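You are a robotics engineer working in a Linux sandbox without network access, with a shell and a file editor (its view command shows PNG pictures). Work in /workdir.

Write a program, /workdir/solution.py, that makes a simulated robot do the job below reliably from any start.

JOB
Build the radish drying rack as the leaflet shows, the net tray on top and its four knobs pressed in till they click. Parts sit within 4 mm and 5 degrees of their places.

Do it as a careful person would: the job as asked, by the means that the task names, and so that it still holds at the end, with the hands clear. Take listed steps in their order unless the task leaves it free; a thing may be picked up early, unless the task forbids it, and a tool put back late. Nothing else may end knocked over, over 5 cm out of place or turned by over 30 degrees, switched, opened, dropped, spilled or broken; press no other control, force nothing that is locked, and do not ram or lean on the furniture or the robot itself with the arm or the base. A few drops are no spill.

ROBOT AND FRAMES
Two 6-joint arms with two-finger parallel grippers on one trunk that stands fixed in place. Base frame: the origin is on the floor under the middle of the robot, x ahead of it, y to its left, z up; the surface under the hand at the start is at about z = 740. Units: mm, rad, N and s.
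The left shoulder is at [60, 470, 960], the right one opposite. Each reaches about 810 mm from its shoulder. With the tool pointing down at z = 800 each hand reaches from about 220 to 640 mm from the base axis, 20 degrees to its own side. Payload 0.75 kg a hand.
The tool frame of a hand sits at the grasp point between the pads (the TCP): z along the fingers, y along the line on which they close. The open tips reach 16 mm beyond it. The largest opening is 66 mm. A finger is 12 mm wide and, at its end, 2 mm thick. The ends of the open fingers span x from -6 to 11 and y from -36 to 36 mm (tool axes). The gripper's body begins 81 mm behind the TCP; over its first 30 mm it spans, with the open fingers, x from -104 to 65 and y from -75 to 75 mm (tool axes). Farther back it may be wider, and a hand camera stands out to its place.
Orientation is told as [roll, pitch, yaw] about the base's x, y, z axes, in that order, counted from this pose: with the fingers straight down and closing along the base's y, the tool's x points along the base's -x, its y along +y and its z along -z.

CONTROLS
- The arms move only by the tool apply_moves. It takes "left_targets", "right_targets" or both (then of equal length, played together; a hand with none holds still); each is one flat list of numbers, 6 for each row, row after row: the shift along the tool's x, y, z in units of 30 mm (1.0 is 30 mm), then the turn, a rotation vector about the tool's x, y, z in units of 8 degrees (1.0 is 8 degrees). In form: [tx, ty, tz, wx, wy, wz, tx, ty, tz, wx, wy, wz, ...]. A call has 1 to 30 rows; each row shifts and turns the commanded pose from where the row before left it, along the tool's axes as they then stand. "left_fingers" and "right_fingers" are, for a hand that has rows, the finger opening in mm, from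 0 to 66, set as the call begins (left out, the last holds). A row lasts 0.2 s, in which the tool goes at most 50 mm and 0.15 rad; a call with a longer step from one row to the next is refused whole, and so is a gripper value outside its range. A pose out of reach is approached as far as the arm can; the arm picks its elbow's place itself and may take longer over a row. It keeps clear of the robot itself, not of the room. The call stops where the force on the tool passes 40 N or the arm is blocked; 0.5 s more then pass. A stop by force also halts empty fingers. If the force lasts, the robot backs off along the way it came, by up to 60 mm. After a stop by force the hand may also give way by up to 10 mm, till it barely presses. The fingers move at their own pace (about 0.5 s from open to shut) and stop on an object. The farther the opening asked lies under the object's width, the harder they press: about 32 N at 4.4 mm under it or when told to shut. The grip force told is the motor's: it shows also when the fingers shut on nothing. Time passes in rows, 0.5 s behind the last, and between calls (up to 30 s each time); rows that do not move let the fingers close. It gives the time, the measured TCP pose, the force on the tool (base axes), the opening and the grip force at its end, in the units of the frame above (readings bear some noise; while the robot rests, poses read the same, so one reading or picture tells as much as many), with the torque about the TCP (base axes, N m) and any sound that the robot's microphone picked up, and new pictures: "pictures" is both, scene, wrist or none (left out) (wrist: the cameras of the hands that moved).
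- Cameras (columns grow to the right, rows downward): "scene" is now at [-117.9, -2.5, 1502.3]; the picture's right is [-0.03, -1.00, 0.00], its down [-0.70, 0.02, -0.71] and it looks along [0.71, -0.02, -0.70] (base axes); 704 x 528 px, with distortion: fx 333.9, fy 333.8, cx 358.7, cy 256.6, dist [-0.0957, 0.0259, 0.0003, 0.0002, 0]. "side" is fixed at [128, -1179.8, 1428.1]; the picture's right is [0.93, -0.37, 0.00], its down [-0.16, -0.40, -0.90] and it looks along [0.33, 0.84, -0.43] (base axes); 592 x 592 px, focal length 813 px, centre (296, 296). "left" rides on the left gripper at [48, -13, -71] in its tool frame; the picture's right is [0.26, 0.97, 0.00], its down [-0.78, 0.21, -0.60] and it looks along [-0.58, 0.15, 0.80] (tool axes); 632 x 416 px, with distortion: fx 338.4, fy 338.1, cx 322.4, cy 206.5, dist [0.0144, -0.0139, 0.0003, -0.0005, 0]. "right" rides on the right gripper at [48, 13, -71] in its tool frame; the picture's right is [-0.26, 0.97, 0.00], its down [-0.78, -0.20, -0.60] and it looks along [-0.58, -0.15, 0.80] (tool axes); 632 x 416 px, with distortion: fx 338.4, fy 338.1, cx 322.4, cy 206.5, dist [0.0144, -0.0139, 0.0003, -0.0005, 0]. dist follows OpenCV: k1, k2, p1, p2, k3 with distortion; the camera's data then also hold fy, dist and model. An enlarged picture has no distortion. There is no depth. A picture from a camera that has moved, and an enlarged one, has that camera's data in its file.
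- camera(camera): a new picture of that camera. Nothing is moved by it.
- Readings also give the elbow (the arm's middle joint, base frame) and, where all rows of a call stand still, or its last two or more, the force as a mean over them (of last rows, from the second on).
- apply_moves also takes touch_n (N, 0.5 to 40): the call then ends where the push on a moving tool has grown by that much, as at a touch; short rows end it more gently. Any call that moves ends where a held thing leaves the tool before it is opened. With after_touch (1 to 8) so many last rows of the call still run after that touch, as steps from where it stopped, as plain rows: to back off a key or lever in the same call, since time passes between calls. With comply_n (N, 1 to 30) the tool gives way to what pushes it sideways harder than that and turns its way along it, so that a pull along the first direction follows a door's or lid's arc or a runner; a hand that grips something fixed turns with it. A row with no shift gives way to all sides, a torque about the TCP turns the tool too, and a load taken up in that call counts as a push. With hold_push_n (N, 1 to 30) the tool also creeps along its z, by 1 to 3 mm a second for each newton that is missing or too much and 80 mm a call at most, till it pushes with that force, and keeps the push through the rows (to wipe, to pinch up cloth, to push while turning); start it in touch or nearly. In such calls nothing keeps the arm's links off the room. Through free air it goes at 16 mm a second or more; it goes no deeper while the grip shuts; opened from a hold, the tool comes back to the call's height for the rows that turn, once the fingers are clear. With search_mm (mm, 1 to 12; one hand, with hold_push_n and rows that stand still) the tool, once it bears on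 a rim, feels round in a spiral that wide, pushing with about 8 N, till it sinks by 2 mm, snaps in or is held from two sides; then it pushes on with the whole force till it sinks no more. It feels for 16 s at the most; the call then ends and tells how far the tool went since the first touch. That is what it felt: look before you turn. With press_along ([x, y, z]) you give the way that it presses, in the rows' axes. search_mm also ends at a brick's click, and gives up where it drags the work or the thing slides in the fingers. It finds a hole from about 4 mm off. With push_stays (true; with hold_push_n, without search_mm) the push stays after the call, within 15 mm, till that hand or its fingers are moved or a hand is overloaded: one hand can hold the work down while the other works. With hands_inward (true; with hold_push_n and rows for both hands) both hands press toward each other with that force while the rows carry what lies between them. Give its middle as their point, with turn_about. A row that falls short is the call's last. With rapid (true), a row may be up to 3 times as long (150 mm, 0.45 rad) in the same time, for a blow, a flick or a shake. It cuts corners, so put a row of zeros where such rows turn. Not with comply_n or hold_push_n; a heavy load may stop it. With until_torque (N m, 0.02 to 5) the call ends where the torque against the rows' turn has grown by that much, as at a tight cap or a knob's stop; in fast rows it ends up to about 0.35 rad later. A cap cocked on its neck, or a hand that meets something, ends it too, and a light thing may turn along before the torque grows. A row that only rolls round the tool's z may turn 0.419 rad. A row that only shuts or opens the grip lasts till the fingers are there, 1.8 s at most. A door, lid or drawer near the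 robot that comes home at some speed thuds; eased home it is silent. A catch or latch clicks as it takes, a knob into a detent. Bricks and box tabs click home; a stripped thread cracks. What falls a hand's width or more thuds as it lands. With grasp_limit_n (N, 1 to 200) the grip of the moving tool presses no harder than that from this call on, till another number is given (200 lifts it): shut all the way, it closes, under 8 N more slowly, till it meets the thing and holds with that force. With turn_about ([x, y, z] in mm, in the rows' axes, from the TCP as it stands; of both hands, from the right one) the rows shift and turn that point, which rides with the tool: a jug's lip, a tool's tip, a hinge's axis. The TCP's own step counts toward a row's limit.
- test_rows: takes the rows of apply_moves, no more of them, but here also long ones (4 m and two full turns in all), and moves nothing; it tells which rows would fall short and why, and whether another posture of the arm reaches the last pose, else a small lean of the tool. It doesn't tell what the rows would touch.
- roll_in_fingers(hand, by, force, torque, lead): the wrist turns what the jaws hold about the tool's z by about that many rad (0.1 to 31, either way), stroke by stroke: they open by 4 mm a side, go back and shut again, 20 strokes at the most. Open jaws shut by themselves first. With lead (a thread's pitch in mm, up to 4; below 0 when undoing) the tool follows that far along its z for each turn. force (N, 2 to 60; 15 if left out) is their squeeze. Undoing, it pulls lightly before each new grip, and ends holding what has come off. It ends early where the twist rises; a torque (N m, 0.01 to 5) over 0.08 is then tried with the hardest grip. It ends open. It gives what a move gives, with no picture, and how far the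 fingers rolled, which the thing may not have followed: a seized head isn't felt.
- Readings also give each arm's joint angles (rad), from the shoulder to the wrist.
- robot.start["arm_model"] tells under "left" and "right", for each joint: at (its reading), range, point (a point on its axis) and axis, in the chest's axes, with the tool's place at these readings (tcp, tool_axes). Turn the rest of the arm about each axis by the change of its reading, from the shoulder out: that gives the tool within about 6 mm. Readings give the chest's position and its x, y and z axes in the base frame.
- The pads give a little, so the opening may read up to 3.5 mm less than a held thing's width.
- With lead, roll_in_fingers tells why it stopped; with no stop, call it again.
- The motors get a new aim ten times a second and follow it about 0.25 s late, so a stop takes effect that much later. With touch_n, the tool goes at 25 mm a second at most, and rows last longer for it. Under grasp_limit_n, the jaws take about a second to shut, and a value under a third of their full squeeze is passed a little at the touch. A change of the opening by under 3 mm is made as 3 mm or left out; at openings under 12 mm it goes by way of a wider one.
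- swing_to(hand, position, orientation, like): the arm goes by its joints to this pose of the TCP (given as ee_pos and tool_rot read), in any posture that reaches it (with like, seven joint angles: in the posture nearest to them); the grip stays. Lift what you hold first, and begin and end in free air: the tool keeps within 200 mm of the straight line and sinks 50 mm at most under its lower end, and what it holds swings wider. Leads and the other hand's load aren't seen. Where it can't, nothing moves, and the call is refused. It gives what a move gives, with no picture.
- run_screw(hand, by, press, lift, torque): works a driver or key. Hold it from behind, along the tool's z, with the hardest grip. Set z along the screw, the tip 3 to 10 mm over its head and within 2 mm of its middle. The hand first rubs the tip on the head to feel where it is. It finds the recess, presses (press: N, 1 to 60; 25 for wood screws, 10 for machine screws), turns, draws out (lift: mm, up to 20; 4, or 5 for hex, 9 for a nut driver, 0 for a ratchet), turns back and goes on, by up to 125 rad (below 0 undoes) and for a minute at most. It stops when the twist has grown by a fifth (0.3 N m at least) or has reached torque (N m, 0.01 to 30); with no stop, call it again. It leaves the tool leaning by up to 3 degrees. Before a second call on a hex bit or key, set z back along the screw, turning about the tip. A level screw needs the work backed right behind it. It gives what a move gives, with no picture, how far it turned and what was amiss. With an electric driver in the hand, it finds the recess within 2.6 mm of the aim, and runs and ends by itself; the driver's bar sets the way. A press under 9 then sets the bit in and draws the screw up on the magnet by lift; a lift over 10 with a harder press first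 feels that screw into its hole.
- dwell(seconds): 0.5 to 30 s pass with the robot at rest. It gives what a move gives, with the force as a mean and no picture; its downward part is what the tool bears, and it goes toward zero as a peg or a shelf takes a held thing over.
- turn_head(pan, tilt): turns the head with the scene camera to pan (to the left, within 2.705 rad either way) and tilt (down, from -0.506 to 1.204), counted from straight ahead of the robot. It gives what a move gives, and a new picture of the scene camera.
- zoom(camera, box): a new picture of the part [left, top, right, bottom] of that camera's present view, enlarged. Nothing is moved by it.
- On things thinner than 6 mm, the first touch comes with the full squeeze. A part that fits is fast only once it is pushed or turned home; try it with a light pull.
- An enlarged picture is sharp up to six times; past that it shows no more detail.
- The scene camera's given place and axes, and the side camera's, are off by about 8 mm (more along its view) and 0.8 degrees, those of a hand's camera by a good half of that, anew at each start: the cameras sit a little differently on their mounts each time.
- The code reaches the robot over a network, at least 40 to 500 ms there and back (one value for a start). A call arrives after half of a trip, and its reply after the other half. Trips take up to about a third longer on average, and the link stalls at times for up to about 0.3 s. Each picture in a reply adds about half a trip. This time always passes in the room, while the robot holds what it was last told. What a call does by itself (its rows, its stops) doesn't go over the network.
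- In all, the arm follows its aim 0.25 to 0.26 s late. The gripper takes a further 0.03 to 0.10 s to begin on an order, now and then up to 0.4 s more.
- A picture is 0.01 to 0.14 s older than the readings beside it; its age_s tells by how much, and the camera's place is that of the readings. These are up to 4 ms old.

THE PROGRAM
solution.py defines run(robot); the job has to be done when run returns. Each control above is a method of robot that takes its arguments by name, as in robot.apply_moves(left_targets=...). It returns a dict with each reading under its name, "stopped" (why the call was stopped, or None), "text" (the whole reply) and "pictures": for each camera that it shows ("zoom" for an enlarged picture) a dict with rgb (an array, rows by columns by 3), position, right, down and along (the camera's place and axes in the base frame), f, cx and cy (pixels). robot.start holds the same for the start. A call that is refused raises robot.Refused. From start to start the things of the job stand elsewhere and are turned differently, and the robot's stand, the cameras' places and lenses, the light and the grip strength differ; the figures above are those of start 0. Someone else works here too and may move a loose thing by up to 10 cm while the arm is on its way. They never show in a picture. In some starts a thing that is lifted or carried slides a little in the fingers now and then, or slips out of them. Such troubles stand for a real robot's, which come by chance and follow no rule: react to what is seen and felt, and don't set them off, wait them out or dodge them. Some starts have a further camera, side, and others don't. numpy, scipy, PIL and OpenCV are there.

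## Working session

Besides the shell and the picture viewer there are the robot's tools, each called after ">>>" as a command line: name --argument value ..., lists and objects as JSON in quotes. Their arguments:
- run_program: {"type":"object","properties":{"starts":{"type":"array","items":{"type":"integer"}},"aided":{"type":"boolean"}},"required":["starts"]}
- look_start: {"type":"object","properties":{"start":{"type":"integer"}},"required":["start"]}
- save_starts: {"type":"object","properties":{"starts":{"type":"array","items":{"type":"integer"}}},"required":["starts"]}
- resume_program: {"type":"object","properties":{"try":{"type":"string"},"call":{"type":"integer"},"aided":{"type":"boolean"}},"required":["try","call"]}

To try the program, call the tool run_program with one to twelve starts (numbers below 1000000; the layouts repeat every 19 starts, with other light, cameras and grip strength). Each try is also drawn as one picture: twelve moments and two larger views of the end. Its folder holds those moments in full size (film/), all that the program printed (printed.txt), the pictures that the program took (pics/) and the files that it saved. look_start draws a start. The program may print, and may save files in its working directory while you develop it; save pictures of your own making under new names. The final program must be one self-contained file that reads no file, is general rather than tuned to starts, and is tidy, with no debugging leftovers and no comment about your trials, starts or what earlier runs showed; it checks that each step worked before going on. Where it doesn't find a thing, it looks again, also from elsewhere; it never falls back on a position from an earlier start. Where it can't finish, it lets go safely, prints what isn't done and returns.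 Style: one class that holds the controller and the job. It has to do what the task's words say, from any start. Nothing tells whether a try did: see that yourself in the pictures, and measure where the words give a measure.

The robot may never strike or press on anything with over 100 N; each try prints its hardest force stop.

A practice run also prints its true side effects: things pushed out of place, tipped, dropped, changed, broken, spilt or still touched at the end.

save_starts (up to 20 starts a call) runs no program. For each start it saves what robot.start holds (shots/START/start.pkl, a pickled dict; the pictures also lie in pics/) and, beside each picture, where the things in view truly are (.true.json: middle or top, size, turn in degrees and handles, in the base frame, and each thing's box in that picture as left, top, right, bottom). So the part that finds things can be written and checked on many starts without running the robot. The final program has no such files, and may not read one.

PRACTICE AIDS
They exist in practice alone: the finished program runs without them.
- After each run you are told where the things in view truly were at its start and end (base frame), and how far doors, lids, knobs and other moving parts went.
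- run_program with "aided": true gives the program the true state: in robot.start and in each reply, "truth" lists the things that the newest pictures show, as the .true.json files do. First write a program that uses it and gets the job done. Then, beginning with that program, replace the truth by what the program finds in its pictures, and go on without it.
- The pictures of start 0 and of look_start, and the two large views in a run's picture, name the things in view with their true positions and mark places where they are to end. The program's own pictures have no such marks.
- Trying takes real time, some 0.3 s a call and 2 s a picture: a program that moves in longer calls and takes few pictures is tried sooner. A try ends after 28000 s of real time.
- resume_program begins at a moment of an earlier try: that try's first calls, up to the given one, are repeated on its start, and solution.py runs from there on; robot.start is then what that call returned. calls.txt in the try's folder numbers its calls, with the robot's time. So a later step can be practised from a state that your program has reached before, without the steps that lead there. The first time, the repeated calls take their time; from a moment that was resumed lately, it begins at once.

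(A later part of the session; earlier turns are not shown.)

View /tmp/m184b.png

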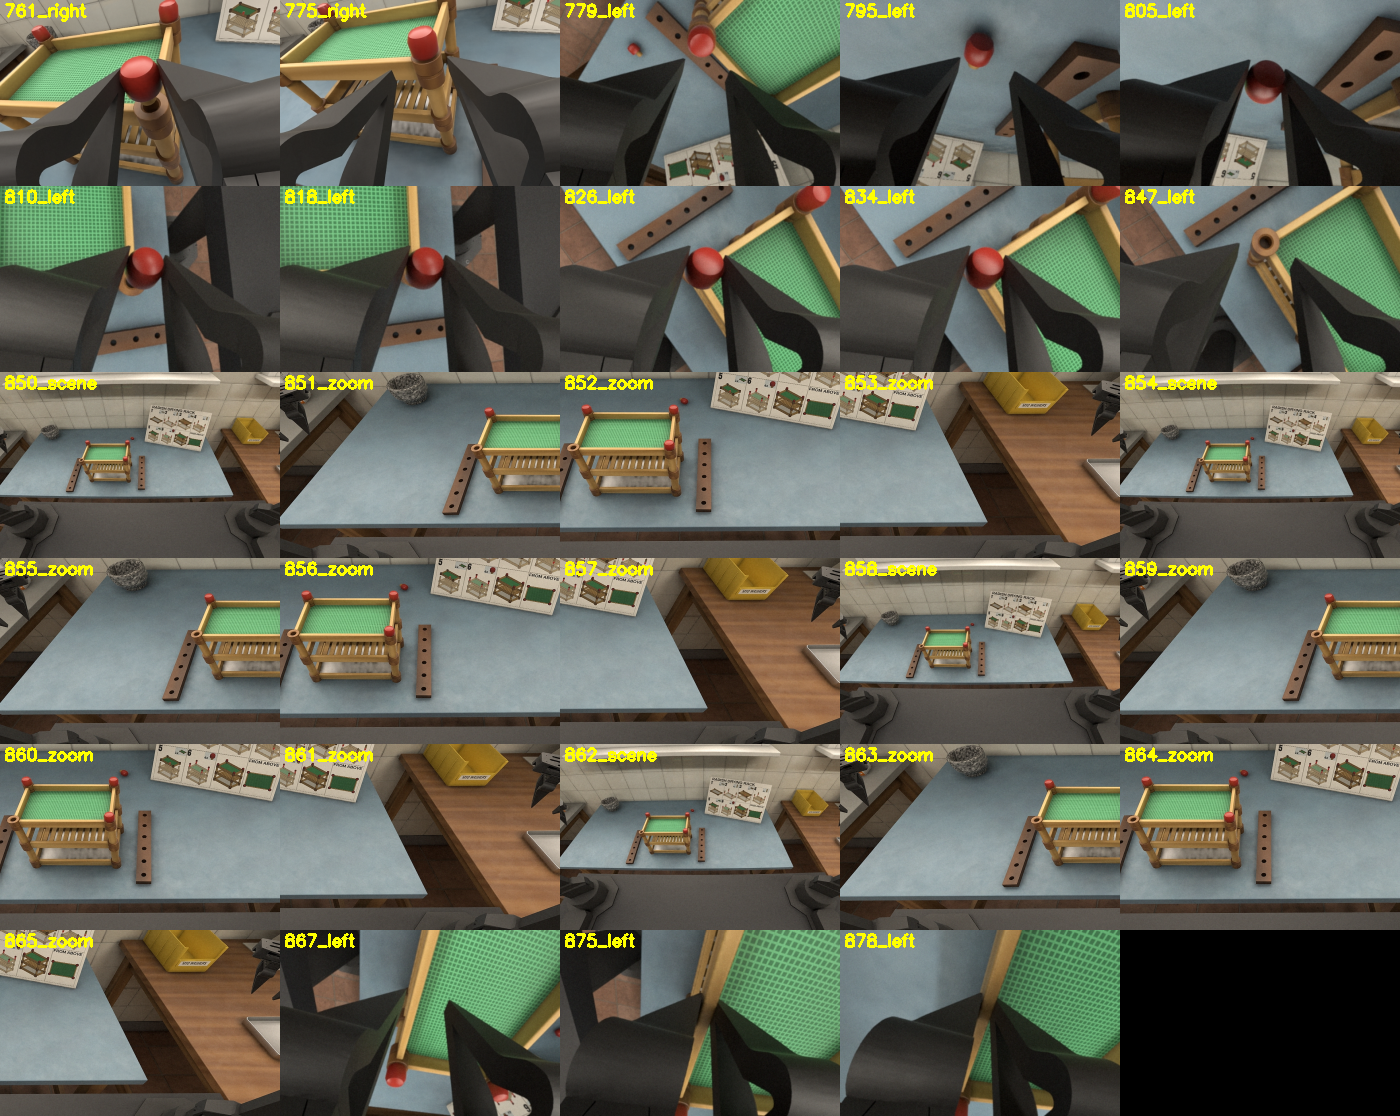

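```bash
cd /workdir; python - <<'E'
import cv2,numpy as np
ims=[]
for n in ['779_left','795_left','805_left','810_left','818_left','826_left','834_left','847_left']:
    im=cv2.imread(f'runs/093_start184/pics/{n}.png')[0:330,130:530]
    cv2.putText(im,n,(4,16),0,.55,(0,255,255),2); ims.append(im)
cv2.imwrite('/tmp/m184c.png',np.vstack([np.hstack(ims[:4]),np.hstack(ims[4:])]))
E
ls src; grep -n "def " src/*knob*.py | cut -c1-150
```

```text
0_head.py
a_geometry.py
b_shapes.py
c_vision.py
d_parts.py
dd_search.py
e_arms.py
f_room.py
g_plans.py
h_job.pygrep: src/*knob*.py: No such file or directory
```

View /tmp/m184c.png

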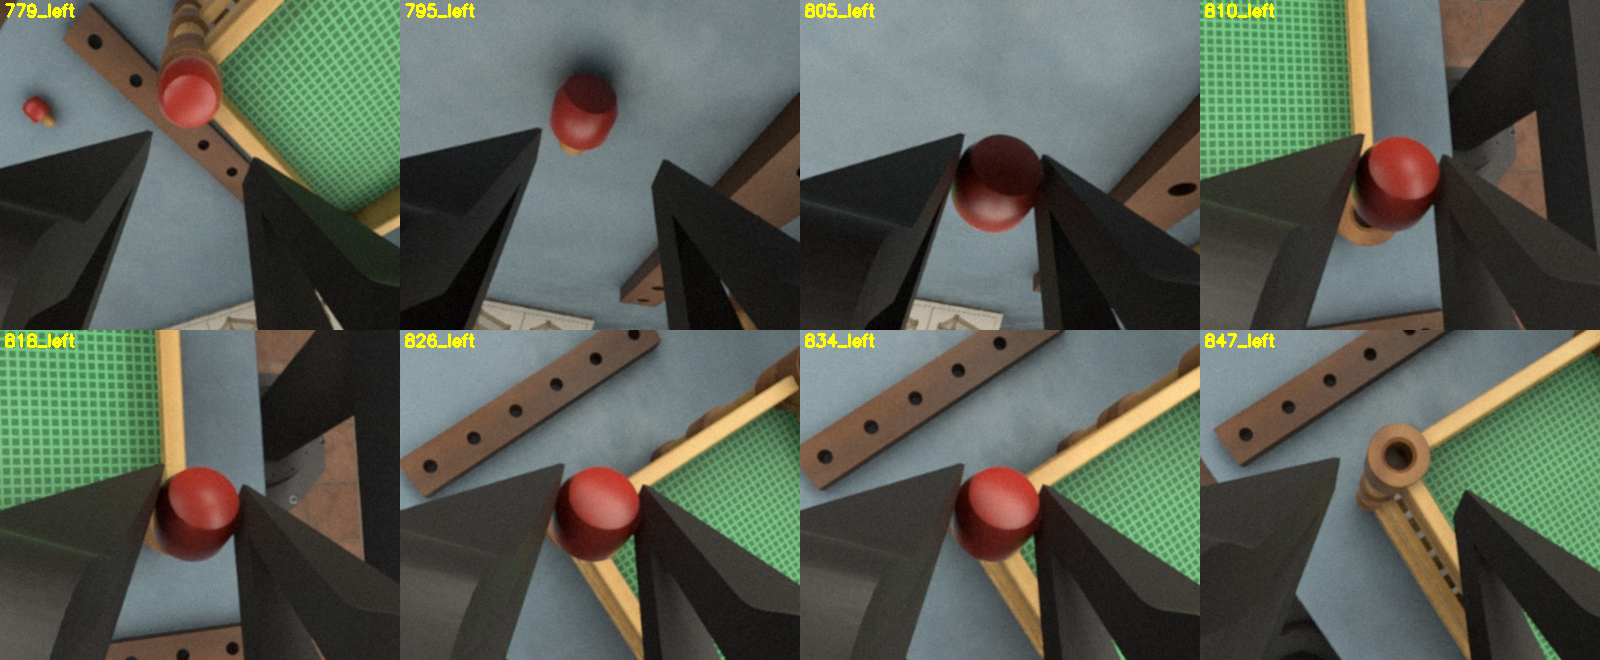

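```bash
cd /workdir; grep -n "    def " src/g_plans.py src/h_job.py | cut -c1-140; wc -l src/*.py
```

```text
src/h_job.py:29:    def __init__(self, robot):
src/h_job.py:45:    def read(self, reply):
src/h_job.py:59:    def send(self, arm, aims, opening=None, **options):
src/h_job.py:81:    def drive(self, arm, path, **options):
src/h_job.py:91:    def slide(self, arm, point, goal, step=5.0, height_weight=1.0, caution=0.004):
src/h_job.py:105:    def settle(self, arm, point, goal, height=1.5, tries=5):
src/h_job.py:114:    def lift(self, arm, point, by):
src/h_job.py:121:    def square_up(self, arm, T, tolerance):
src/h_job.py:131:    def reach(self, arm, T):
src/h_job.py:138:    def points(self, *left_out):
src/h_job.py:142:    def travel(self, arm, T, **options):
src/h_job.py:150:    def visit(self, arm, T):
src/h_job.py:158:    def set_fingers(self, arm, opening, grip=FULL_GRIP):
src/h_job.py:161:    def park(self, *arms):
src/h_job.py:173:    def make_way(self, arm):
src/h_job.py:178:    def hand_view(self, arm):
src/h_job.py:181:    def head_view(self, points, lens):
src/h_job.py:192:    def turn_head(self, pan):
src/h_job.py:196:    def calibrate_head(self):
src/h_job.py:209:    def missing(self, kind):
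src/h_job.py:212:    def gather(self, view, hands):
src/h_job.py:218:    def survey(self):
src/h_job.py:244:    def search_closely(self):
src/h_job.py:254:    def calibrate_camera(self, arm, views):
src/h_job.py:271:    def calibrate_arm(self, arm, tray):
src/h_job.py:291:    def calibrate(self):
src/h_job.py:311:    def check_hold(self, arm, view):
src/h_job.py:322:    def look(self, arm, target, play=1.0):
src/h_job.py:356:    def see_prop(self, arm, view, post):
src/h_job.py:366:    def see_attitude(self, arm, view, knob):
src/h_job.py:377:    def see_lean(self, arm, socket):
src/h_job.py:387:    def see_neighbours(self, arm, view, thing):
src/h_job.py:397:    def ways_to_take(self, thing, makeshift=False):
src/h_job.py:406:    def plan(self, thing, goal):
src/h_job.py:410:    def seize(self, arm, thing, hold):
src/h_job.py:438:    def back_off(self, arm, opening):
src/h_job.py:443:    def release(self, arm, seat, T):
src/h_job.py:450:    def glide(self, arm, point, goal, heights, slant):
src/h_job.py:468:    def bear(self, arm, force):
src/h_job.py:474:    def lower(self, arm, seat, goal, play):
src/h_job.py:478:        def target(height):
src/h_job.py:481:        def glide(heights, slant):
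src/h_job.py:505:    def stroke(self, arm, socket):
src/h_job.py:523:    def draw_out(self, arm, seat, goal):
src/h_job.py:530:    def leave(self, arm, seat, goal):
src/h_job.py:566:    def move(self, plan, seat, goal):
src/h_job.py:583:    def press(self, knob):
src/h_job.py:617:    def loose(self, kind):
src/h_job.py:622:    def choose_site(self, base, knob_cost):
src/h_job.py:648:    def free_spots(self, thing, later):
src/h_job.py:663:    def free_places(self, thing, later):
src/h_job.py:679:    def lay_aside(self, thing, goals, later, cost):
src/h_job.py:691:    def put_back(self, arm):
src/h_job.py:707:    def clear_site(self):
src/h_job.py:724:    def set_base(self, base):
src/h_job.py:743:    def hindrance(self, place):
src/h_job.py:748:    def delay(self, thing, shoulder):
src/h_job.py:755:    def fill_corner(self, tray, corners):
src/h_job.py:777:    def take_off(self, top, seats):
src/h_job.py:785:    def stack(self, below):
src/h_job.py:792:    def fasten(self, tray, seats):
src/h_job.py:803:    def advance(self):
src/h_job.py:844:    def get_clear(self):
src/h_job.py:851:    def work(self):
    19 src/0_head.py
   105 src/a_geometry.py
   127 src/b_shapes.py
   244 src/c_vision.py
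   139 src/d_parts.py
   230 src/dd_search.py
   184 src/e_arms.py
    81 src/f_room.py
   214 src/g_plans.py
   876 src/h_job.py
  2219 total
```

```bash
cd /workdir; sed -n 305,616p src/h_job.py
```

```text
                    or np.linalg.norm(place_of(of_kind(self.things, tray.kind)[0]) - place_of(tray)) > 3]
            if not arms:
                self.calibrated = True
                return self.search_closely()
        raise RuntimeError(f"the {arms[0].name} arm could not be calibrated")

    def check_hold(self, arm, view):
        """Sees how the load sits in the fingers; it may have slid or turned between them."""
        thing, hold, results = arm.held, arm.held.T, []
        for handicap, doubt in ((0, thing.doubt), (0.05, FRESH_HOLD), (0.1, spread((7, 1.5, 7), (2, 12, 2)))):
            thing.parent, thing.T = frame(np.eye(4), arm.hand), hold
            groups, left = fit([view], self.things + arm.fingers, [(thing.parent, doubt)], wanted=[thing])
            attach(thing, arm.hand)
            results.append((agreement(groups)[0] - handicap, thing.T, left[0] + spread(0.2, 0.2)))
        share, thing.T, thing.doubt = max(results, key=lambda result: result[0])
        return share

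    def look(self, arm, target, play=1.0):
        """Corrects from fresh pictures where the hand, its load and a target are; play scales the target's doubt."""
        views = [self.hand_view(arm)]
        if arm.held:
            askew = self.check_hold(arm, views[0]) < 0.15 or arm.width < WIDTHS[arm.held.kind] - PAD_GIVE
            if askew and not arm.fumbled:
                arm.fumbled = True
                raise RuntimeError(f"the {arm.held.kind} has slid in the {arm.name} hand")
        if target is None:
            return views[0]
        if target.kind == "post" and abs(world(target)[2, 2]) < 0.05:
            self.see_prop(arm, views[0], target)
        elif target.kind == "knob" and target.parent is None:
            self.see_attitude(arm, views[0], target)
        root, scene = lineage(target)[-1], self.things + arm.fingers + [arm.body]
        group = family(self.things, root)
        wanted, free = list(group), [(arm.hand, spread(1.5, 0.4)), (root, leeway(root, 5, 2))]
        if target is not root:
            sway = (0.4, 0.4, 0.3) if target.kind in TRAYS else (1.5, 1.5, 0)
            free.append((target, play * spread((0.6, 0.6, 0.4), sway)))
        if arm.held and arm.held.kind in TRAYS:
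            lens = frame(np.eye(4), self.lens)
            views.append(self.head_view(skins([target, arm.held]), lens))
            wanted.append(arm.held)
            free += [(lens, spread(2, 0.1)), (arm.held, spread(0.5, 0.3))]
        elif arm.held and sum(len(edges.points) for edges in visible_edges(views[0], scene, group)) < 25:
            return views[0]
        groups, _ = fit(views, scene, free, wanted)
        share, count = agreement(groups, [target])
        if agreement(groups, group)[0] < (0.42 if group[1:] else 0.5) or share < 0.4 and count > 50:
            raise RuntimeError(f"the {target.kind} is not where it was")
        keep_pose(arm)
        return views[0]

    def see_prop(self, arm, view, post):
        """Sees whether a post that seemed flat to the head lies with one end on something."""
        flat, middle, results = post.T, pose(MIDDLES["post"]), []
        rise = 50 * unit(place_of(self.lens) - place_of(post))
        for pitch in np.radians((0, 11, -11, 22, -22)):
            post.T = shifted(flat @ middle @ pose(turn=about_y(pitch)) @ inverse(middle), abs(pitch) * rise)
            groups, _ = fit([view], self.things + arm.fingers, [(post, leeway(post, 5, 2))], wanted=[post])
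            results.append((agreement(groups)[0] - 0.1 * (pitch != 0), post.T))
        post.T = max(results, key=lambda result: result[0])[1]

    def see_attitude(self, arm, view, knob):
        """Sees what the head can hardly tell: where a loose knob's peg points, and whether it rests on it."""
        results = [(0.6, knob.T)]
        for T in itertools.chain([knob.T], *attitudes("knob", carry(knob.T, MIDDLES["knob"]))):
            knob.T = T
            groups, _ = fit([view], self.things + arm.fingers, [(knob, leeway(knob, 5, 2))], wanted=[knob])
            results.append((agreement(groups)[0], knob.T))
            if results[1][0] > 0.7:
                break
        knob.T = max(results, key=lambda result: result[0])[1]

    def see_lean(self, arm, socket):
        """Sees by how many degrees the post in the hand leans in the socket that it stands in."""
        post, view = arm.held, self.hand_view(arm)
        post.parent, post.T = socket, np.eye(4)
        free = [(arm.hand, spread(1.2, 0.4)), (post, spread((0.25, 0.25, 0.1), (2, 2, 0)))]
        fit([view], self.things + arm.fingers, free, [post, socket.parent])
        attach(post, arm.hand)
        keep_pose(arm)
        return angle_between(world(post)[:3, 2], world(socket)[:3, 2])

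    def see_neighbours(self, arm, view, thing):
        """Corrects from a view where the things round a lying thing are."""
        for other in self.things:
            if other.parent is None and other is not thing and KDTree(skins([other])).query(place_of(thing))[0] < 60:
                before, group = other.T, family(self.things, other)
                if not borne_out(view, [t for t in self.things if t not in group] + arm.fingers, group):
                    other.T = before

    # ------------------------------------------------------------ handling

    def ways_to_take(self, thing, makeshift=False):
        """The ways to take a thing as everything stands now; those that have failed before cost more."""
        for arm in self.arms:
            arm.slack = np.eye(4)
        ways = takings(self.arms, thing, self.points(thing), makeshift)
        for way, (T, hold) in itertools.product(ways, self.missed):
            way.cost += 2.5 * np.all(np.abs(untwist(way.hold @ inverse(world(thing)) @ T @ inverse(hold))) < SAME_GRASP)
        return ways

    def plan(self, thing, goal):
        """The best arm and hold for bringing a thing to goal; after setbacks it also tries others."""
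        return best_move(self.ways_to_take(thing), goal, self.points(thing), min(1.0, 0.4 * self.setbacks))

    def seize(self, arm, thing, hold):
        """Grips a thing so that it has the pose hold in the hand; tells whether, seen from near by, it could."""
        opening, axis = opening_for(part(thing.kind, hold)), world(thing)[:3, 2]
        self.travel(arm, world(thing) @ inverse(hold) @ pose(-BACK_OFF * UP), opening=opening)
        view = self.look(arm, thing)
        T = world(thing) @ inverse(hold)
        if thing.kind == "knob" and angle_between(axis, world(thing)[:3, 2]) > 15:
            return False
        if is_lying(thing):
            self.see_neighbours(arm, view, thing)
            if clearance(arm, self.reach(arm, T), self.points(thing), opening, low=True) < 1.5:
                return False
        self.square_up(arm, T @ pose((5 - BACK_OFF) * UP), 1.2)
        self.slide(arm, TCP, carry(T, -20 * UP), 10)
        self.slide(arm, TCP, T[:3, 3] + 2 * UP, 7)
        self.settle(arm, TCP, T[:3, 3], 1.0, 3)
        if arm.force[2] > RESISTANCE:  # fingertips that press on the table would not shut
            self.bear(arm, -arm.force[2])
        if np.linalg.norm(place_of(arm.hand) - T[:3, 3]) < 7:
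            self.set_fingers(arm, 0, GRIPS[thing.kind])
        if not -PAD_GIVE < arm.width - WIDTHS[thing.kind] < 1.5 + 11 * abs(hold[1, 2]):
            self.back_off(arm, opening)
            raise RuntimeError(f"the {arm.name} hand did not get hold of the {thing.kind}")
        thing.origin, thing.doubt, arm.held, arm.fumbled, self.snapped = world(thing), FRESH_HOLD, thing, False, False
        self.awkward = [other for other in self.awkward if other is not thing]
        attach(thing, arm.hand)
        return True

    def back_off(self, arm, opening):
        """Opens the fingers and draws the hand back along them."""
        self.set_fingers(arm, opening)
        self.slide(arm, TCP, carry(arm.hand.T, -BACK_OFF * UP), 10)

    def release(self, arm, seat, T):
        """Lets go of the load, which then has the pose T in the frame of seat, and draws the hand back."""
        thing, arm.held = arm.held, None
        if thing:
            opening, thing.parent, thing.T = opening_for(thing), seat, T
            self.back_off(arm, opening)

    def glide(self, arm, point, goal, heights, slant):
        """Lowers a point of the hand to these heights above goal till it meets something; gives its offset from goal.

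        It steers by slant times its drop at the most, for joints that turn back make the hand jump.
        """
        limit = RESISTANCE if arm.held.kind == "knob" and heights[0] < 12 else TOUCH - WEIGHTS[arm.held.kind]
        for height in heights:
            here = carry(arm.hand.T, point)
            aside, drop = (goal - here) * (1, 1, 0), here[2] - goal[2] - height
            if drop > 0.5:
                aside = unit(aside) * min(np.linalg.norm(aside), slant * drop)
                self.slide(arm, point, here + aside - drop * UP, 12, 0.5, CAUTION * (1 if slant > 0.3 else 3))
            if arm.force[2] > limit:
                self.send(arm, [arm.aim] * 4)
            if arm.force[2] > limit:
                break
        return carry(arm.hand.T, point) - goal

    def bear(self, arm, force):
        """Bears down on what the hand has met; the command shifts as the soft joints give, so the hand stays put."""
        motion = jacobian(arm.q)[:3]
        shift = -force * motion @ (motion[2] / STIFFNESS)
        self.send(arm, [shifted_aim(arm.aim, share * shift) for share in (0.3, 0.65, 1)])

    def lower(self, arm, seat, goal, play):
        """Brings the load gently down to goal in the seat's frame, if it is in line within play; tells if it sits."""
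        thing = arm.held

        def target(height):
            return shifted(world(frame(goal, seat)), height * UP)

        def glide(heights, slant):
            inward = LEAD * unit((arm.shoulder - place_of(arm.hand)) * (1, 1, 0))
            return self.glide(arm, carry(thing.T, foot(thing)), carry(target(0), foot(thing)) + inward, heights, slant)

        self.settle(arm, carry(thing.T, foot(thing)), carry(target(HOVER), foot(thing)), 4.0, 2)
        self.square_up(arm, target(HOVER) @ inverse(thing.T), (0.5, 0.5, 0.25) if thing.kind in TRAYS else 0.5)
        if seat is None:
            glide((22, 15, 10, 6, 3, 1, -1, -3), 0.4)
            return True
        if thing.kind == "post":
            self.send(arm, [arm.aim] * 2, grasp_limit_n=1)
        glide((24, 20, 18, 16.5), 0.8)
        self.look(arm, seat)
        miss = glide((15.5, 14.3, 13), 0.6)
        if max(np.hypot(*miss[:2]), angle_between(world(thing)[:3, 2], target(0)[:3, 2])) > play:
            return False
        miss = glide((11, 9, 7, 5), 0.25)
        if thing.kind == "post":
            return self.stroke(arm, frame(goal, seat))
        if miss[2] > 9 or glide((2.6, 0.5, 0.5), 0.1)[2] > 2.3:
            return False
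        self.bear(arm, WEIGHTS[thing.kind] + 0.5)
        return True

    def stroke(self, arm, socket):
        """Slides a light grip straight down a post, which seats it and sets it upright; tells whether it stands so."""
        post, points = arm.held, self.points(arm.held)
        self.check_hold(arm, self.hand_view(arm))
        if (place_of(post) - place_of(socket))[2] > 7.5:
            return False
        self.glide(arm, carry(post.T, grip_on(post)), carry(world(socket), grip_on(post)), (2.6, 0.5), 0.1)
        aside = np.zeros(3)
        for length, care in ((15, 10), (6, 3), (3, 1), (1.5, 0.2), (1.5, 0.1), (1.5, 0.1)):
            grip, lowest = carry(post.T, grip_on(post)), self.reach(arm, shifted(arm.hand.T, -(length + 2) * UP))
            if clearance(arm, lowest, points, opening_for(post)) > 1:
                self.slide(arm, grip, carry(arm.hand.T, grip) + aside - length * UP, 1.5, 0.5, care * CAUTION)
                if self.see_lean(arm, socket) < UPRIGHT:
                    return True
                aside = carry(world(socket), grip_on(post)) - carry(world(post), grip_on(post))
        arm.fumbled = True
        raise RuntimeError("a post does not stand upright")

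    def draw_out(self, arm, seat, goal):
        """Lifts the load straight up till it is clear of its seat."""
        if arm.held:
            height = (world(arm.held) - world(frame(goal, seat)))[2, 3]
            self.lift(arm, carry(arm.held.T, foot(arm.held)), HOVER - height)
            self.set_fingers(arm, 0, GRIPS[arm.held.kind])

    def leave(self, arm, seat, goal):
        """Leaves the load at goal, a pose in the frame of seat (None: on the table), and checks that it sits there."""
        thing = arm.held
        for attempt in range(6):
            arm.slack, hold, points = np.eye(4), thing.T, self.points(thing)
            play, whim = PLAYS[thing.kind] * (1 + 0.09 * attempt), 0.7 * (self.setbacks + attempt // 2)
            T = best_leaving(arm, thing.kind, hold, world(frame(goal, seat)), points, whim)[1]
            if T is None:
                arm.fumbled = True
                raise RuntimeError(f"the {thing.kind} cannot be set down as it is held")
            goal = inverse(world(frame(np.eye(4), seat))) @ T @ hold
            above = vantage(arm, T, points)
            approach = low_route(arm, above, points) if thing.kind == "knob" and not attempt else []
            if approach:
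                self.drive(arm, approach)
            self.travel(arm, above)
            self.look(arm, seat)
            seated = False
            try:
                seated = angle_between(hold[:3, 2], thing.T[:3, 2]) < 5 and self.lower(arm, seat, goal, play)
            finally:
                if not seated:
                    self.draw_out(arm, seat, goal)
            if seated:
                break
        else:
            arm.fumbled = thing.kind not in TRAYS
            raise RuntimeError(f"the {thing.kind} does not go into its place")
        self.release(arm, seat, goal)
        self.look(arm, thing, 4.0)
        off, lean = inverse(goal) @ thing.T, {"post": 4, "knob": 8}.get(thing.kind, 2)
        if seat and (np.linalg.norm(off[:3, 3]) > 3 or angle_between(off[:3, 2], UP) > lean):
            attach(thing, None)
        elif seat and seat.kind in TRAYS:
            self.setbacks = 0

    def move(self, plan, seat, goal):
        """Takes the plan's thing, unless it is in the hand already, and leaves it at goal."""
        if plan.cost == np.inf:
            raise RuntimeError("a part cannot be brought to its place")
        arm, thing = plan.arm, plan.thing
        self.make_way(arm)
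        if not arm.held:
            self.missed.append((world(thing), plan.hold))
            if not self.seize(arm, thing, plan.hold):
                return
            self.missed.pop()
            self.lift(arm, carry(thing.T, foot(thing)), HOVER)
            self.look(arm, None)
            if is_lying(frame(thing.origin)) and (thing.T @ inverse(plan.hold))[2, 3] > SLID_OUT:
                seat, goal, self.surveyed = None, thing.origin, False
        self.leave(arm, seat, goal)

    def press(self, knob):
        """Presses a knob down with the shut fingers, ever harder, till it clicks."""
        points, options = self.points(knob), []
        for arm, tilt in itertools.product(self.arms, range(0, 57, 8)):
            arm.slack = np.eye(4)
            top = carry(world(knob), KNOB_HEAD * UP)
            poses = [pose(top) @ spin @ pose(turn=leaning(0, tilt)) @ pose(-FINGERTIP) for spin in SPINS]
            cost, T = best_station(arm, poses, points, None, 0.7 * self.setbacks)
            options.append((cost + tilt / 25 + np.linalg.norm(place_of(arm.hand) - top) / 2000, arm, T))
        _, arm, T = min(options, key=lambda option: option[0])
        if T is None:
            raise RuntimeError("a knob cannot be reached from above")
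        self.make_way(arm)
        self.travel(arm, shifted(T, HOVER * UP), opening=30)
        self.look(arm, knob, 2.0)
        self.set_fingers(arm, 0)
        top = carry(world(knob), KNOB_HEAD * UP)
        self.slide(arm, FINGERTIP, top + 5 * UP, 4)
        self.settle(arm, FINGERTIP, top + 2 * UP, 1.0)
        aims, motion, trim = [arm.aim], jacobian(arm.q), np.zeros(3)
        for push in np.arange(4, 52, 3.5):
            aims.append(aims[0] - push * motion[2] / STIFFNESS[1] + np.linalg.inv(motion)[:, :3] @ trim)
            self.send(arm, aims[-1:])
            trim += 0.7 * (top - carry(arm.hand.T, FINGERTIP)) * (1, 1, 0)
            if self.snapped or arm.force[2] > 35.5:
                break
        self.send(arm, aims[::-1])
        self.lift(arm, FINGERTIP, HOVER)
        if not self.snapped:
            raise RuntimeError("a knob does not click")
        self.snapped, self.setbacks = False, 0

    # ------------------------------------------------------------ building
```

```bash
cd /workdir; sed -n 205,253p src/h_job.py; sed -n 740,876p src/h_job.py
```

```text
                trays.append(part(kind, pose((*tray.T[:2, 3], TABLE_Z), about_z(bearing(tray.T[:, 0])))))
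        for _ in range(2):
            fit([view], trays, [(self.lens, spread(8, 0.8))] + [(t, leeway(t, 15, 3)) for t in trays], search=False)

    def missing(self, kind):
        return COUNTS[kind] - len(of_kind(self.things, kind))

    def gather(self, view, hands):
        """Adds the posts and knobs that lie about in a view, as far as any are missing."""
        for kind in ("knob", "post"):
            for _ in range(self.missing(kind)):
                self.things += find_stray(view, self.things + hands, self.table, kind)

    def survey(self):
        """Finds all parts anew, and what else stands on the table."""
        self.park(*self.arms)
        held = [thing for arm in self.arms for thing in family(self.things, arm.hand)]
        boards = [board.T for board in of_kind(self.things, "board")]
        for pan in (0.0, 0.15, -0.15):
            self.turn_head(pan)
            view = balance(self.head_view(WORKTOP, self.lens))
            bare, table = table_cells(view)
            things = find_kit(view, table, [kind for kind in TRAYS if not of_kind(held, kind)], boards)
            lacking = [kind for kind in TRAYS + ["board"] if len(of_kind(things + held, kind)) < COUNTS[kind]]
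            if not lacking:
                break
        else:
            raise RuntimeError(f"the {lacking[0]} is not to be seen")
        for tray in of_kind(things, TRAYS[-1]):
            if self.undone and tray.parent is None:
                things += occupants(view, things, tray, "knob", CORNERS, sharpest)
        foreign = clutter(view, things, bare)
        self.things, self.table, self.fence = things + held, table & ~foreign, fence_round(foreign)
        self.gather(view, [])
        if not held:
            self.search_closely()
        self.awkward = [thing for thing in of_kind(self.things, "post", "knob") if thing.parent is None]
        self.surveyed = True

    def search_closely(self):
        """Looks with the hand cameras, from several sides, for posts and knobs that the head cannot see."""
        for arm, (x, y, heading) in itertools.product(self.arms, LOOKOUTS):
            if self.calibrated and (self.missing("post") > 0 or self.missing("knob") > 0):
                self.make_way(arm)
                if self.visit(arm, pose((x, y * arm.side, 1050), leaning(heading * arm.side, 0))):
                    view = self.hand_view(arm)
                    fit([view], self.things + arm.fingers, [(arm.hand, spread(3, 0.6))], wanted=self.things)
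                    self.gather(balance(view), arm.fingers)

        finally:
            self.release(arm, None, pose((*place_of(base)[:2], TABLE_Z), about_z(bearing(world(base)[:, 0]))))

    def hindrance(self, place):
        """How much a post at a place bars the way to the things that are still to be laid aside, from 0 to 1."""
        gap = min((np.linalg.norm(place_of(other) - place) for other in self.awkward), default=np.inf)
        return 1 - gap / 600 if gap < 180 else 0

    def delay(self, thing, shoulder):
        """Orders posts or knobs: stray ones first, then those that bar the way, then the nearest; missed ones last."""
        place = place_of(thing)
        misses = sum(np.linalg.norm(T[:3, 3] - place) < 15 for T, _ in self.missed)
        rank = (thing.parent is not None) - 0.7 * self.hindrance(place) + 0.8 * misses
        return 1000 * rank + np.linalg.norm(place - shoulder)

    def fill_corner(self, tray, corners):
        """Puts a post or knob into one of these corners of a tray, or lays one ready for that."""
        kind, options = fastener(tray), []
        for corner in sorted(corners, key=lambda corner: kind == "post" and self.hindrance(carry(world(tray), corner))):
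            goal = pose(corner + KNOB_PROUD * (kind == "knob") * UP)
            shoulder = self.arms[not any(corner is left for left in ordered_corners(tray)[:2])].shoulder
            for thing in sorted(self.loose(kind), key=lambda t: self.delay(t, shoulder)):
                plan = self.plan(thing, world(tray) @ goal)
                if plan.cost < FAIR_COST:
                    return self.move(plan, tray, goal)
                options.append((plan, goal))
        plan, goal = min(options, key=lambda option: option[0].cost, default=(NO_PLAN, None))
        goals = [world(tray) @ pose(corner) for corner in corners]
        for thing in self.loose(kind) if plan.cost > FAIR_COST + 3 else []:
            if self.lay_aside(thing, goals, self.things, min(plan.cost - 2, 2 * FAIR_COST)):
                return
        if plan.cost < np.inf:
            return self.move(plan, tray, goal)
        if self.setbacks < 4 or self.undone:
            raise RuntimeError(f"a {kind} is {'out of reach' if options else 'not to be found'}")
        self.undoing, self.undone, self.setbacks = True, True, 0

    def take_off(self, top, seats):
        """Takes a post or the top tray off the rack again, to get at a part that has fallen into it or behind it."""
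        for thing in of_kind([thing for thing in seats if thing], "post") or [top]:
            if self.lay_aside(thing, [world(thing)], self.things, 2 * FAIR_COST):
                self.surveyed &= thing is not top
                return
        raise RuntimeError(f"the {thing.kind} cannot be taken off the rack")

    def stack(self, below):
        """Sets the next tray on the four posts."""
        tray = self.loose(TRAYS[TRAYS.index(below.kind) + 1])[0]
        self.clicked = set(range(len(CORNERS)))  # knobs that come with the tray have clicked before
        self.move(self.plan(tray, world(below) @ pose(TIER * UP)), below, pose(TIER * UP))
        self.surveyed &= tray.parent is None

    def fasten(self, tray, seats):
        """Presses the next knob that stands in the top tray; tells whether one was waiting."""
        self.clicked &= {k for k, knob in enumerate(seats) if knob}
        for k, knob in enumerate(seats):
            if knob and k not in self.clicked:
                self.press(knob)
                self.clicked.add(k)
                self.surveyed &= len(self.clicked) < len(seats)
                return True
        return False

    def advance(self):
        """Does the next thing that the leaflet asks for; tells whether anything was left to do."""
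        if not self.calibrated:
            self.calibrate()
        if not self.surveyed:
            self.survey()
        base = of_kind(self.things, TRAYS[0])[0]
        built, top = family(self.things, base), top_tray(self.things, base)
        tier, corners = TRAYS.index(top.kind), ordered_corners(top)
        seats = [standing_in(built, top, corner) for corner in corners]
        empty = [corner for corner, thing in zip(corners, seats) if not thing]
        if len(built) == 1 and (self.site is None or not same_stand(self.site, world(base))):
            self.site = self.choose_site(base, 0.3)
        settled = len(built) > 1 or same_stand(self.site, world(base))
        self.site = world(base) if settled else self.site
        self.step = min(1 + 2 * tier + (not empty), len(STEPS) - 1) if settled else 0
        due = STEPS[self.step][1]
        for arm in self.arms:
            if arm.held:
                unwanted = arm.held.kind != due or not empty and due == "knob" or self.undoing
                if unwanted or arm.fumbled or self.setbacks > 2:
                    self.put_back(arm)
                    return True
                break
        else:
            if self.fasten(top, seats) if due == "knob" else self.clear_site():
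                return True
        self.undoing &= len(built) > 1 and bool(self.awkward or max(self.missing("post"), self.missing("knob")) > 0)
        if self.undoing:
            self.take_off(top, seats)
        elif not settled:
            self.set_base(base)
        elif empty:
            self.fill_corner(top, empty)
            self.surveyed &= due == "knob" or not all(standing_in(self.things, top, corner) for corner in corners)
        elif due in TRAYS:
            self.stack(top)
        else:
            return False
        return True

    def get_clear(self):
        """Opens the empty hands and takes the arms away."""
        for arm in self.arms:
            if not arm.held and arm.width < 27:
                self.set_fingers(arm, 40)
        self.park(*self.arms)

    def work(self):
        """Builds the rack; after each trouble it looks at everything again."""
        trouble, troubles = "it takes too many steps", (RuntimeError, ValueError, LookupError, self.robot.Refused)
        for _ in range(120):
            try:
                if self.setbacks and not self.surveyed:
                    self.get_clear()
                if not self.advance():
                    print("The rack is built and its four knobs have clicked.")
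                    return
            except troubles as error:
                self.surveyed, self.setbacks = False, self.setbacks + 1
                if self.setbacks > PATIENCE:
                    trouble = error
                    break
        for arm in self.arms * 2:
            with contextlib.suppress(*troubles):
                if arm.held:
                    self.put_back(arm)
        with contextlib.suppress(*troubles):
            self.get_clear()
        print(f"Not done: {', '.join(name for name, _ in STEPS[self.step:])} ({trouble}).")


def run(robot):
    RackBuilder(robot).work()
```

```bash
cd /workdir; cat src/g_plans.py
```

```text
# ---------------------------------------------------------------- grips and plans

BACK_OFF, HOVER = 45.0, 30.0
SPINS = [pose(turn=about_z(angle)) for angle in np.radians(np.arange(0, 360, 15))]
TCP, FINGERTIP = np.zeros(3), np.array([6, 0, 16.2])
FAIR_COST, NO_PLAN = 5.0, SimpleNamespace(cost=np.inf)
DICE = np.random.default_rng(0)


def alike(kind, T):
    """The poses in which a part looks as it does at T."""
    return [T @ spin for spin in (SPINS[::12] if kind in TRAYS else SPINS)]


def pinch(place, heading, tilt, room):
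    """The hand that pinches at place and reaches no farther than room below it; tilt in degrees."""
    R = leaning(heading, tilt)
    corner = max(-R[2, 0] * (x - 1.5) for x in (-5, 9))
    return pose(place, R) @ pose((-1.5, 0, -max(2.0, 16.2 + (room - corner) / R[2, 2])))


def opening_for(load):
    """How wide the fingers open round a load that has its pose in the hand."""
    if load.kind in TRAYS:
        return 28.0
    return min(66.0, 2 * np.abs(carry(load.T, SKINS[load.kind])[:, 1]).max() + (19 if load.kind == "post" else 13))


def grasps(thing, makeshift):
    """Ways to take a thing where it is: for each, its cost and the hand poses that give the same hold.

    Makeshift ways pinch a lying part askew or by one end; they serve only to lay it elsewhere.
    """
    T, kind = world(thing), thing.kind
    if kind in TRAYS:
        walls = [((x, 68 * s, WALL_TOP), 0, (x / 40) ** 2) for s in (-1, 1) for x in (0, -30, 30, -60, 60)]
        walls += [((110 * s, y, WALL_TOP), np.pi / 2, 0.6 + (y / 40) ** 2) for s in (-1, 1) for y in (0, -30, 30)]
        return [(cost + abs(tilt) / 40, [T @ pinch(place, heading + flip, tilt, WALL_TOP - FLOOR_TOP - 3)])
                for place, heading, cost in walls for flip in (0, np.pi) for tilt in (0, 12, -12, 24, -24, 36, -33, 44)]
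    if is_lying(thing):
        ways = [(0, 0, 9.5 if kind == "knob" else 42, tilt)
                for tilt in (-38, -33, -25, -12, 0, 12, 25, 33, 39, 45, 50, 54)]
        if kind == "knob" and makeshift:
            ways += [(FAIR_COST, skew, 9.5 if abs(skew) < 60 else 3.7, tilt)
                     for skew in range(-75, 91, 15) if skew for tilt in (0, 25, 39, 45, 50)]
            ways += [(FAIR_COST, 0, middle, tilt) for middle in (3, 15) for tilt in (39, 43, 47, 51)]
        elif makeshift:
            ways += [(FAIR_COST, 0, middle, tilt) for middle in (3, 16, 29, 55) for tilt in (-35, 0, 25, 39, 45, 52)]
        axis, room = bearing(T[:, 2]), WIDTHS[kind] / 2 - 2.2
        return [(cost, [pinch(carry(T, middle * UP), axis + np.radians(skew) + flip, tilt, room)])
                for cost, skew, middle, tilt in ways for flip in (0, np.pi)]
    height = 9.5 if kind == "knob" else 46
    T = T if T[2, 2] > 0 else T @ pose(KNOB_HEAD * UP, TOOL_DOWN)
    return [(abs(tilt - 20) / 40, [T @ spin @ pinch(height * UP, 0, tilt, height - 2.2) for spin in SPINS])
            for tilt in (0, 10, 18, 26, 34, 42, 50, -20, -35)]


def posture_cost(q):
    """Grows near the joints' limits and with a twisted wrist; the roll needs room, as a part may lie a bit turned."""
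    room = np.minimum(q - JOINT_LOW, JOINT_HIGH - q) / (1, 1, 1, 1, 1, 3)
    return (0.06 / (room + 0.04) + 200 * (0.035 - room).clip(0)).sum() + 0.3 * abs(q[3]) + 0.05 * abs(q[5])


def best_station(arm, poses, points, load, whim=0.0):
    """Of the hand poses for taking or leaving a load, the cheapest that can be come to and left: (cost, pose).

    With some whim it is not always the same one.
    """
    reachable, opening = [], opening_for(load) if load else 0
    for T in poses:
        if T[2, 2] > 0.25 or np.linalg.norm(T[:3, 3] - arm.shoulder) > 800:
            continue
        joints = []
        for P in (T, shifted(T, HOVER * UP), T @ pose(-BACK_OFF * UP)):
            joints.append(joints_for(arm, P, 0.012))
            if joints[-1] is None:
                break
        else:
            strain = max(0.0, (shoulder_load(joints[0], load) - EASY_LOAD) / 700) ** 2
            glare = 4 * max(0.0, (T @ arm.camera.T)[2, 2] + 0.25)  # a camera that looks upward sees little
            reachable.append((max(map(posture_cost, joints)) + strain + glare + whim * DICE.random(), T, joints))
    best = (np.inf, None)
    for cost, T, (at, above, behind) in sorted(reachable, key=lambda r: r[0]):
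        if cost >= best[0]:
            break
        gap = clearance(arm, at, points, opening, low=True)
        if gap > 3:
            gap = min(gap, clearance(arm, behind, points, opening), clearance(arm, above, points, opening) + 3)
        if gap > 3:
            best = min(best, (cost + max(0.0, 12 / gap - 0.6), T), key=lambda b: b[0])
    return best


def best_leaving(arm, kind, hold, goal, points, whim=0.0):
    """The cheapest hand pose for leaving a part at goal, given its pose in the hand: (cost, pose)."""
    return best_station(arm, [T @ inverse(hold) for T in alike(kind, goal)], points, part(kind, hold), whim)


def vantage(arm, T, points):
    """The hand pose above T from which the camera sees where the load is to go; drawn back for a slanting post."""
    above = shifted(T, HOVER * UP)
    camera = above @ arm.camera.T
    _, down, ahead = carry(inverse(camera), (T @ arm.held.T)[:3, 3])
    behind = shifted(above, 1.3 * min(0, down + 0.55 * ahead) * unit(camera[:3, 2] * (1, 1, 0)))
    q = joints_for(arm, behind) if arm.held.kind == "post" else None
    return above if q is None or clearance(arm, q, points, arm.width, arm.held) < 6 else behind


def low_route(arm, T, points):
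    """The lowest path to a pose below and beside T that is turned like it; empty if none is lower than T."""
    best, top = [], T[2, 3] - 50
    for drop, aside, spin in itertools.product((150, 125, 100, 75), (70, 110, 160, 220), SPINS[::3]):
        q = joints_for(arm, shifted(T, aside * spin[:3, 0] - drop * UP), 0.02) if T[2, 3] - drop < top else None
        if q is not None and clearance(arm, q, points, arm.width, arm.held) > SAFE_GAP - 5:
            path = route(arm, q, points, top - place_of(arm.hand)[2])
            height = max((hand_pose(arm, q)[2, 3] for q in path or []), default=np.inf)
            if height < top:
                best, top = path, height - 10
    return best


def takings(arms, thing, points, makeshift=False):
    """The ways to take a thing that are open among these points, each with cost, arm and hold; the cheapest first."""
    holders = [arm for arm in arms if arm.held is thing]
    ways = [SimpleNamespace(cost=0.0, thing=thing, arm=arm, hold=thing.T) for arm in holders]
    for (cost, poses), arm in itertools.product([] if holders else grasps(thing, makeshift), arms):
        more, T = best_station(arm, poses, points, part(thing.kind, inverse(poses[0]) @ world(thing)))
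        if T is not None:
            ways.append(SimpleNamespace(cost=cost + more, thing=thing, arm=arm, hold=inverse(T) @ world(thing)))
    return sorted(ways, key=lambda way: way.cost)


def best_move(ways, goal, points, whim=0.0):
    """Of the ways to take a thing, the cheapest for leaving it at goal; with some whim, not always the same one."""
    best = NO_PLAN
    for way in ways:
        cost = way.cost + whim * DICE.random()
        if cost < best.cost:
            cost += best_leaving(way.arm, way.thing.kind, way.hold, goal, points)[0]
        if cost < best.cost:
            best = SimpleNamespace(**vars(way) | {"cost": cost})
    return best


def gap_around(T, points):
    """How far the points stay, seen from above, from a tray at T."""
    beyond = np.abs(carry(inverse(T), points)[:, :2]) - SHAPES[TRAYS[0]].high[:2]
    return np.linalg.norm(beyond.clip(0), axis=1).min(initial=1000)


def sweep(start, goal, step):
    """The poses of a tray that slides from start to goal by the shorter turn, step mm apart at its corners."""
    turn = wrap(2 * (bearing(goal[:, 0]) - bearing(start[:, 0]))) / 2
    shift = goal[:3, 3] - start[:3, 3]
    count = int((np.linalg.norm(shift) + 130 * abs(turn)) / step) + 2
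    return [pose(start[:3, 3] + share * shift, about_z(share * turn) @ start[:3, :3])
            for share in np.linspace(0, 1, count)]


def in_the_way(poses, points, gap):
    """Whether a tray that goes through these poses comes nearer to the points than gap, and than it starts."""
    gaps = [gap_around(T, points) for T in poses]
    return min(gaps) < min(gap, gaps[0] - 0.5) or gaps[-1] < gap


def best_slide(ways, goal, points):
    """Of the ways to take a tray, the cheapest for sliding it to goal."""
    best = NO_PLAN
    for way in ways:
        cost = way.cost
        for T in sweep(world(way.thing), goal, 50)[:0:-1]:
            if cost < best.cost:
                more = best_station(way.arm, [T @ inverse(way.hold)], points, part(way.thing.kind, way.hold))[0]
                cost = max(cost, way.cost + more)
        if cost < best.cost:
            best = SimpleNamespace(**vars(way) | {"cost": cost})
    return best


def site_cost(arms, T, points):
    """How awkward it is to build the rack at T among these points."""
    corners, gap = carry(T, CORNERS), gap_around(T, points)
    reach = np.min([np.linalg.norm((corners - arm.shoulder)[:, :2], axis=1) for arm in arms], axis=0).max()
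    if gap < 8 or reach > 690:
        return np.inf
    return max(0, reach - 590) / 25 + max(0, 390 - corners[:, 0].min()) / 30 + max(0, 70 / gap - 1.5)


def building_costs(arms, T, ways, points):
    """The costs of bringing each tray, given the ways to take it, and each knob to a rack at T."""
    built = rack(T, len(TRAYS))
    for kind in TRAYS[::-1]:
        level = built.index(of_kind(built, kind)[0])
        if kind in ways:
            bring = best_move if level else best_slide
            yield bring(ways[kind], world(built[level]), np.r_[points, skins(built[:level])]).cost
    hold = inverse(pinch(9.5 * UP, 0, 65, 9))
    for corner in CORNERS:
        goal = world(built[-1]) @ pose(corner)
        yield min(best_leaving(arm, "knob", hold, goal, np.r_[points, skins(built)])[0] for arm in arms)


def same_stand(A, B):
    """Whether trays at these poses stand alike."""
    return np.abs(np.sort(carry(A, CORNERS), 0) - np.sort(carry(B, CORNERS), 0)).max() < 15


def ordered_corners(tray):
    """A tray's corners, the two on the left first and of each two the far one first."""
    corners = sorted(CORNERS, key=lambda corner: -carry(world(tray), corner)[1])
    return [corner for two in (corners[:2], corners[2:])
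            for corner in sorted(two, key=lambda corner: -carry(world(tray), corner)[0])]
```

```bash
cd /workdir; cat runs/093_start184/pics/834_left.json; echo; cat > /workdir/solution.py <<'E'
def show(tag, reply):
    print(tag, {k: reply[k] for k in ("t", "left_ee_pos", "left_tool_rot", "left_ft_force", "left_gripper_width", "left_gripper_force") if k in reply})
    for thing in reply.get("truth") or []:
        if "knob" in str(thing)[:80] or "net" in str(thing)[:80]:
            print("   ", thing)


def run(robot):
    show("start", robot.start)
    show("left", robot.camera(camera="left"))
    show("scene", robot.camera(camera="scene"))
    robot.zoom(camera="scene", box=[130, 150, 330, 300])
    try:
        robot.camera(camera="side")
        robot.zoom(camera="side", box=[150, 150, 350, 350])
    except robot.Refused:
        pass
E
```

```text
{"position": [361.9, 304.7, 1075.9], "right": [0.8513, -0.4947, 0.1746], "down": [-0.5038, -0.8638, 0.0092], "along": [0.1462, -0.0959, -0.9846], "f": 338.4, "cx": 322.4, "cy": 206.5, "fy": 338.1, "dist": [0.0144, -0.0139, 0.0003, -0.0005, 0], "model": "radial", "age_s": 0.027}
```

>>> resume_program --try "093_start184" --call 795 --aided true

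```text
start 184: the program ran to its end; ended at 1391 s after 5 calls; force stops 0; side effects: rack knob1 is still touched; picture: runs/094_start184/film.png
truly, at the start (base frame, mm): drip tray middle [587.0, 186.0, 756.0], turned 72.0 degrees; slatted tray middle [509.0, 619.0, 756.0], turned 51.0 degrees; net tray middle [499.0, -182.0, 756.0], turned 110.0 degrees; bamboo post middle [407.0, 413.0, 785.0], turned -88.0 degrees; bamboo post middle [427.0, -1.0, 785.0], turned -90.0 degrees; bamboo post middle [455.0, 414.0, 785.0], turned -88.0 degrees; bamboo post middle [475.0, -1.0, 785.0], turned -90.0 degrees; bamboo post middle [503.0, 416.0, 785.0], turned -88.0 degrees; bamboo post middle [523.0, 0.0, 785.0], turned -90.0 degrees; bamboo post middle [551.0, 417.0, 785.0], turned -88.0 degrees; bamboo post middle [571.0, 0.0, 785.0], turned -90.0 degrees; corner knob middle [350.0, 77.0, 752.0], turned -30.0 degrees; corner knob middle [329.0, -95.0, 752.0], turned -7.0 degrees; corner knob middle [405.0, 137.0, 752.0], turned 145.0 degrees; corner knob middle [327.0, 282.0, 752.0], turned 155.0 degrees; peg board middle [451.0, -1.0, 748.0], turned -90.0 degrees
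truly, at the end (base frame, mm): drip tray middle [444.0, 186.0, 756.0], turned 89.0 degrees; slatted tray middle [444.0, 186.0, 846.0], turned -91.0 degrees; net tray middle [441.0, 184.0, 937.0], turned 91.0 degrees; bamboo post middle [513.0, 295.0, 801.0], turned -152.0 degrees; bamboo post middle [511.0, 75.0, 801.0], turned -120.0 degrees; bamboo post middle [377.0, 297.0, 801.0], turned -122.0 degrees; bamboo post middle [374.0, 77.0, 801.0], turned -121.0 degrees; bamboo post middle [510.0, 295.0, 892.0], turned -90.0 degrees; bamboo post middle [510.0, 75.0, 891.0], turned -93.0 degrees; bamboo post middle [374.0, 295.0, 892.0], turned -122.0 degrees; bamboo post middle [374.0, 75.0, 891.0], turned -122.0 degrees; corner knob middle [374.0, 73.0, 957.0], turned -130.0 degrees; corner knob middle [374.0, 297.0, 965.0], turned -113.0 degrees; corner knob middle [510.0, 75.0, 957.0], turned -169.0 degrees; corner knob middle [508.0, 295.0, 958.0], turned 33.0 degrees; peg board middle [431.0, 413.0, 748.0], turned -88.0 degrees
start {'t': 1389.9, 'left_ee_pos': [377.3, 299.1, 974.2], 'left_tool_rot': [0.033, 0.658, -2.281], 'left_ft_force': [1.5, 0.4, 5.2], 'left_gripper_width': 23.0, 'left_gripper_force': 5.5}
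    {'name': 'net tray', 'centre': [441.0, 184.0, 937.0], 'size': [247.0, 163.0, 32.0], 'yaw': 91.0, 'tilt': 0, 'foot_top_z': [921.0, 953.0]}
    {'name': 'corner knob', 'centre': [375.0, 73.0, 958.0], 'size': [24.0, 24.0, 33.0], 'yaw': -130.0, 'tilt': 0, 'foot_top_z': [941.0, 974.0]}
    {'name': 'corner knob', 'centre': [375.0, 297.0, 965.0], 'size': [24.0, 24.0, 33.0], 'yaw': -113.0, 'tilt': 61, 'foot_top_z': [944.0, 985.0]}
    {'name': 'corner knob', 'centre': [511.0, 75.0, 958.0], 'size': [24.0, 24.0, 33.0], 'yaw': -169.0, 'tilt': 0, 'foot_top_z': [941.0, 974.0]}
    {'name': 'corner knob', 'centre': [508.0, 295.0, 958.0], 'size': [24.0, 24.0, 33.0], 'yaw': 33.0, 'tilt': 0, 'foot_top_z': [941.0, 974.0]}
left {}
    {'name': 'net tray', 'centre': [441.0, 184.0, 937.0], 'size': [247.0, 163.0, 32.0], 'yaw': 91.0, 'tilt': 0, 'foot_top_z': [921.0, 953.0]}
    {'name': 'corner knob', 'centre': [375.0, 73.0, 958.0], 'size': [24.0, 24.0, 33.0], 'yaw': -130.0, 'tilt': 0, 'foot_top_z': [941.0, 974.0]}
    {'name': 'corner knob', 'centre': [374.0, 297.0, 965.0], 'size': [24.0, 24.0, 33.0], 'yaw': -113.0, 'tilt': 61, 'foot_top_z': [944.0, 985.0]}
    {'name': 'corner knob', 'centre': [511.0, 75.0, 958.0], 'size': [24.0, 24.0, 33.0], 'yaw': -169.0, 'tilt': 0, 'foot_top_z': [941.0, 974.0]}
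    {'name': 'corner knob', 'centre': [508.0, 295.0, 958.0], 'size': [24.0, 24.0, 33.0], 'yaw': 33.0, 'tilt': 0, 'foot_top_z': [941.0, 974.0]}
scene {}
    {'name': 'net tray', 'centre': [441.0, 184.0, 937.0], 'size': [247.0, 163.0, 32.0], 'yaw': 91.0, 'tilt': 0, 'foot_top_z': [921.0, 953.0]}
    {'name': 'corner knob', 'centre': [375.0, 73.0, 957.0], 'size': [24.0, 24.0, 33.0], 'yaw': -130.0, 'tilt': 0, 'foot_top_z': [941.0, 974.0]}
    {'name': 'corner knob', 'centre': [374.0, 297.0, 965.0], 'size': [24.0, 24.0, 33.0], 'yaw': -113.0, 'tilt': 61, 'foot_top_z': [944.0, 985.0]}
    {'name': 'corner knob', 'centre': [511.0, 75.0, 958.0], 'size': [24.0, 24.0, 33.0], 'yaw': -169.0, 'tilt': 0, 'foot_top_z': [941.0, 974.0]}
    {'name': 'corner knob', 'centre': [508.0, 295.0, 958.0], 'size': [24.0, 24.0, 33.0], 'yaw': 33.0, 'tilt': 0, 'foot_top_z': [941.0, 974.0]}
```

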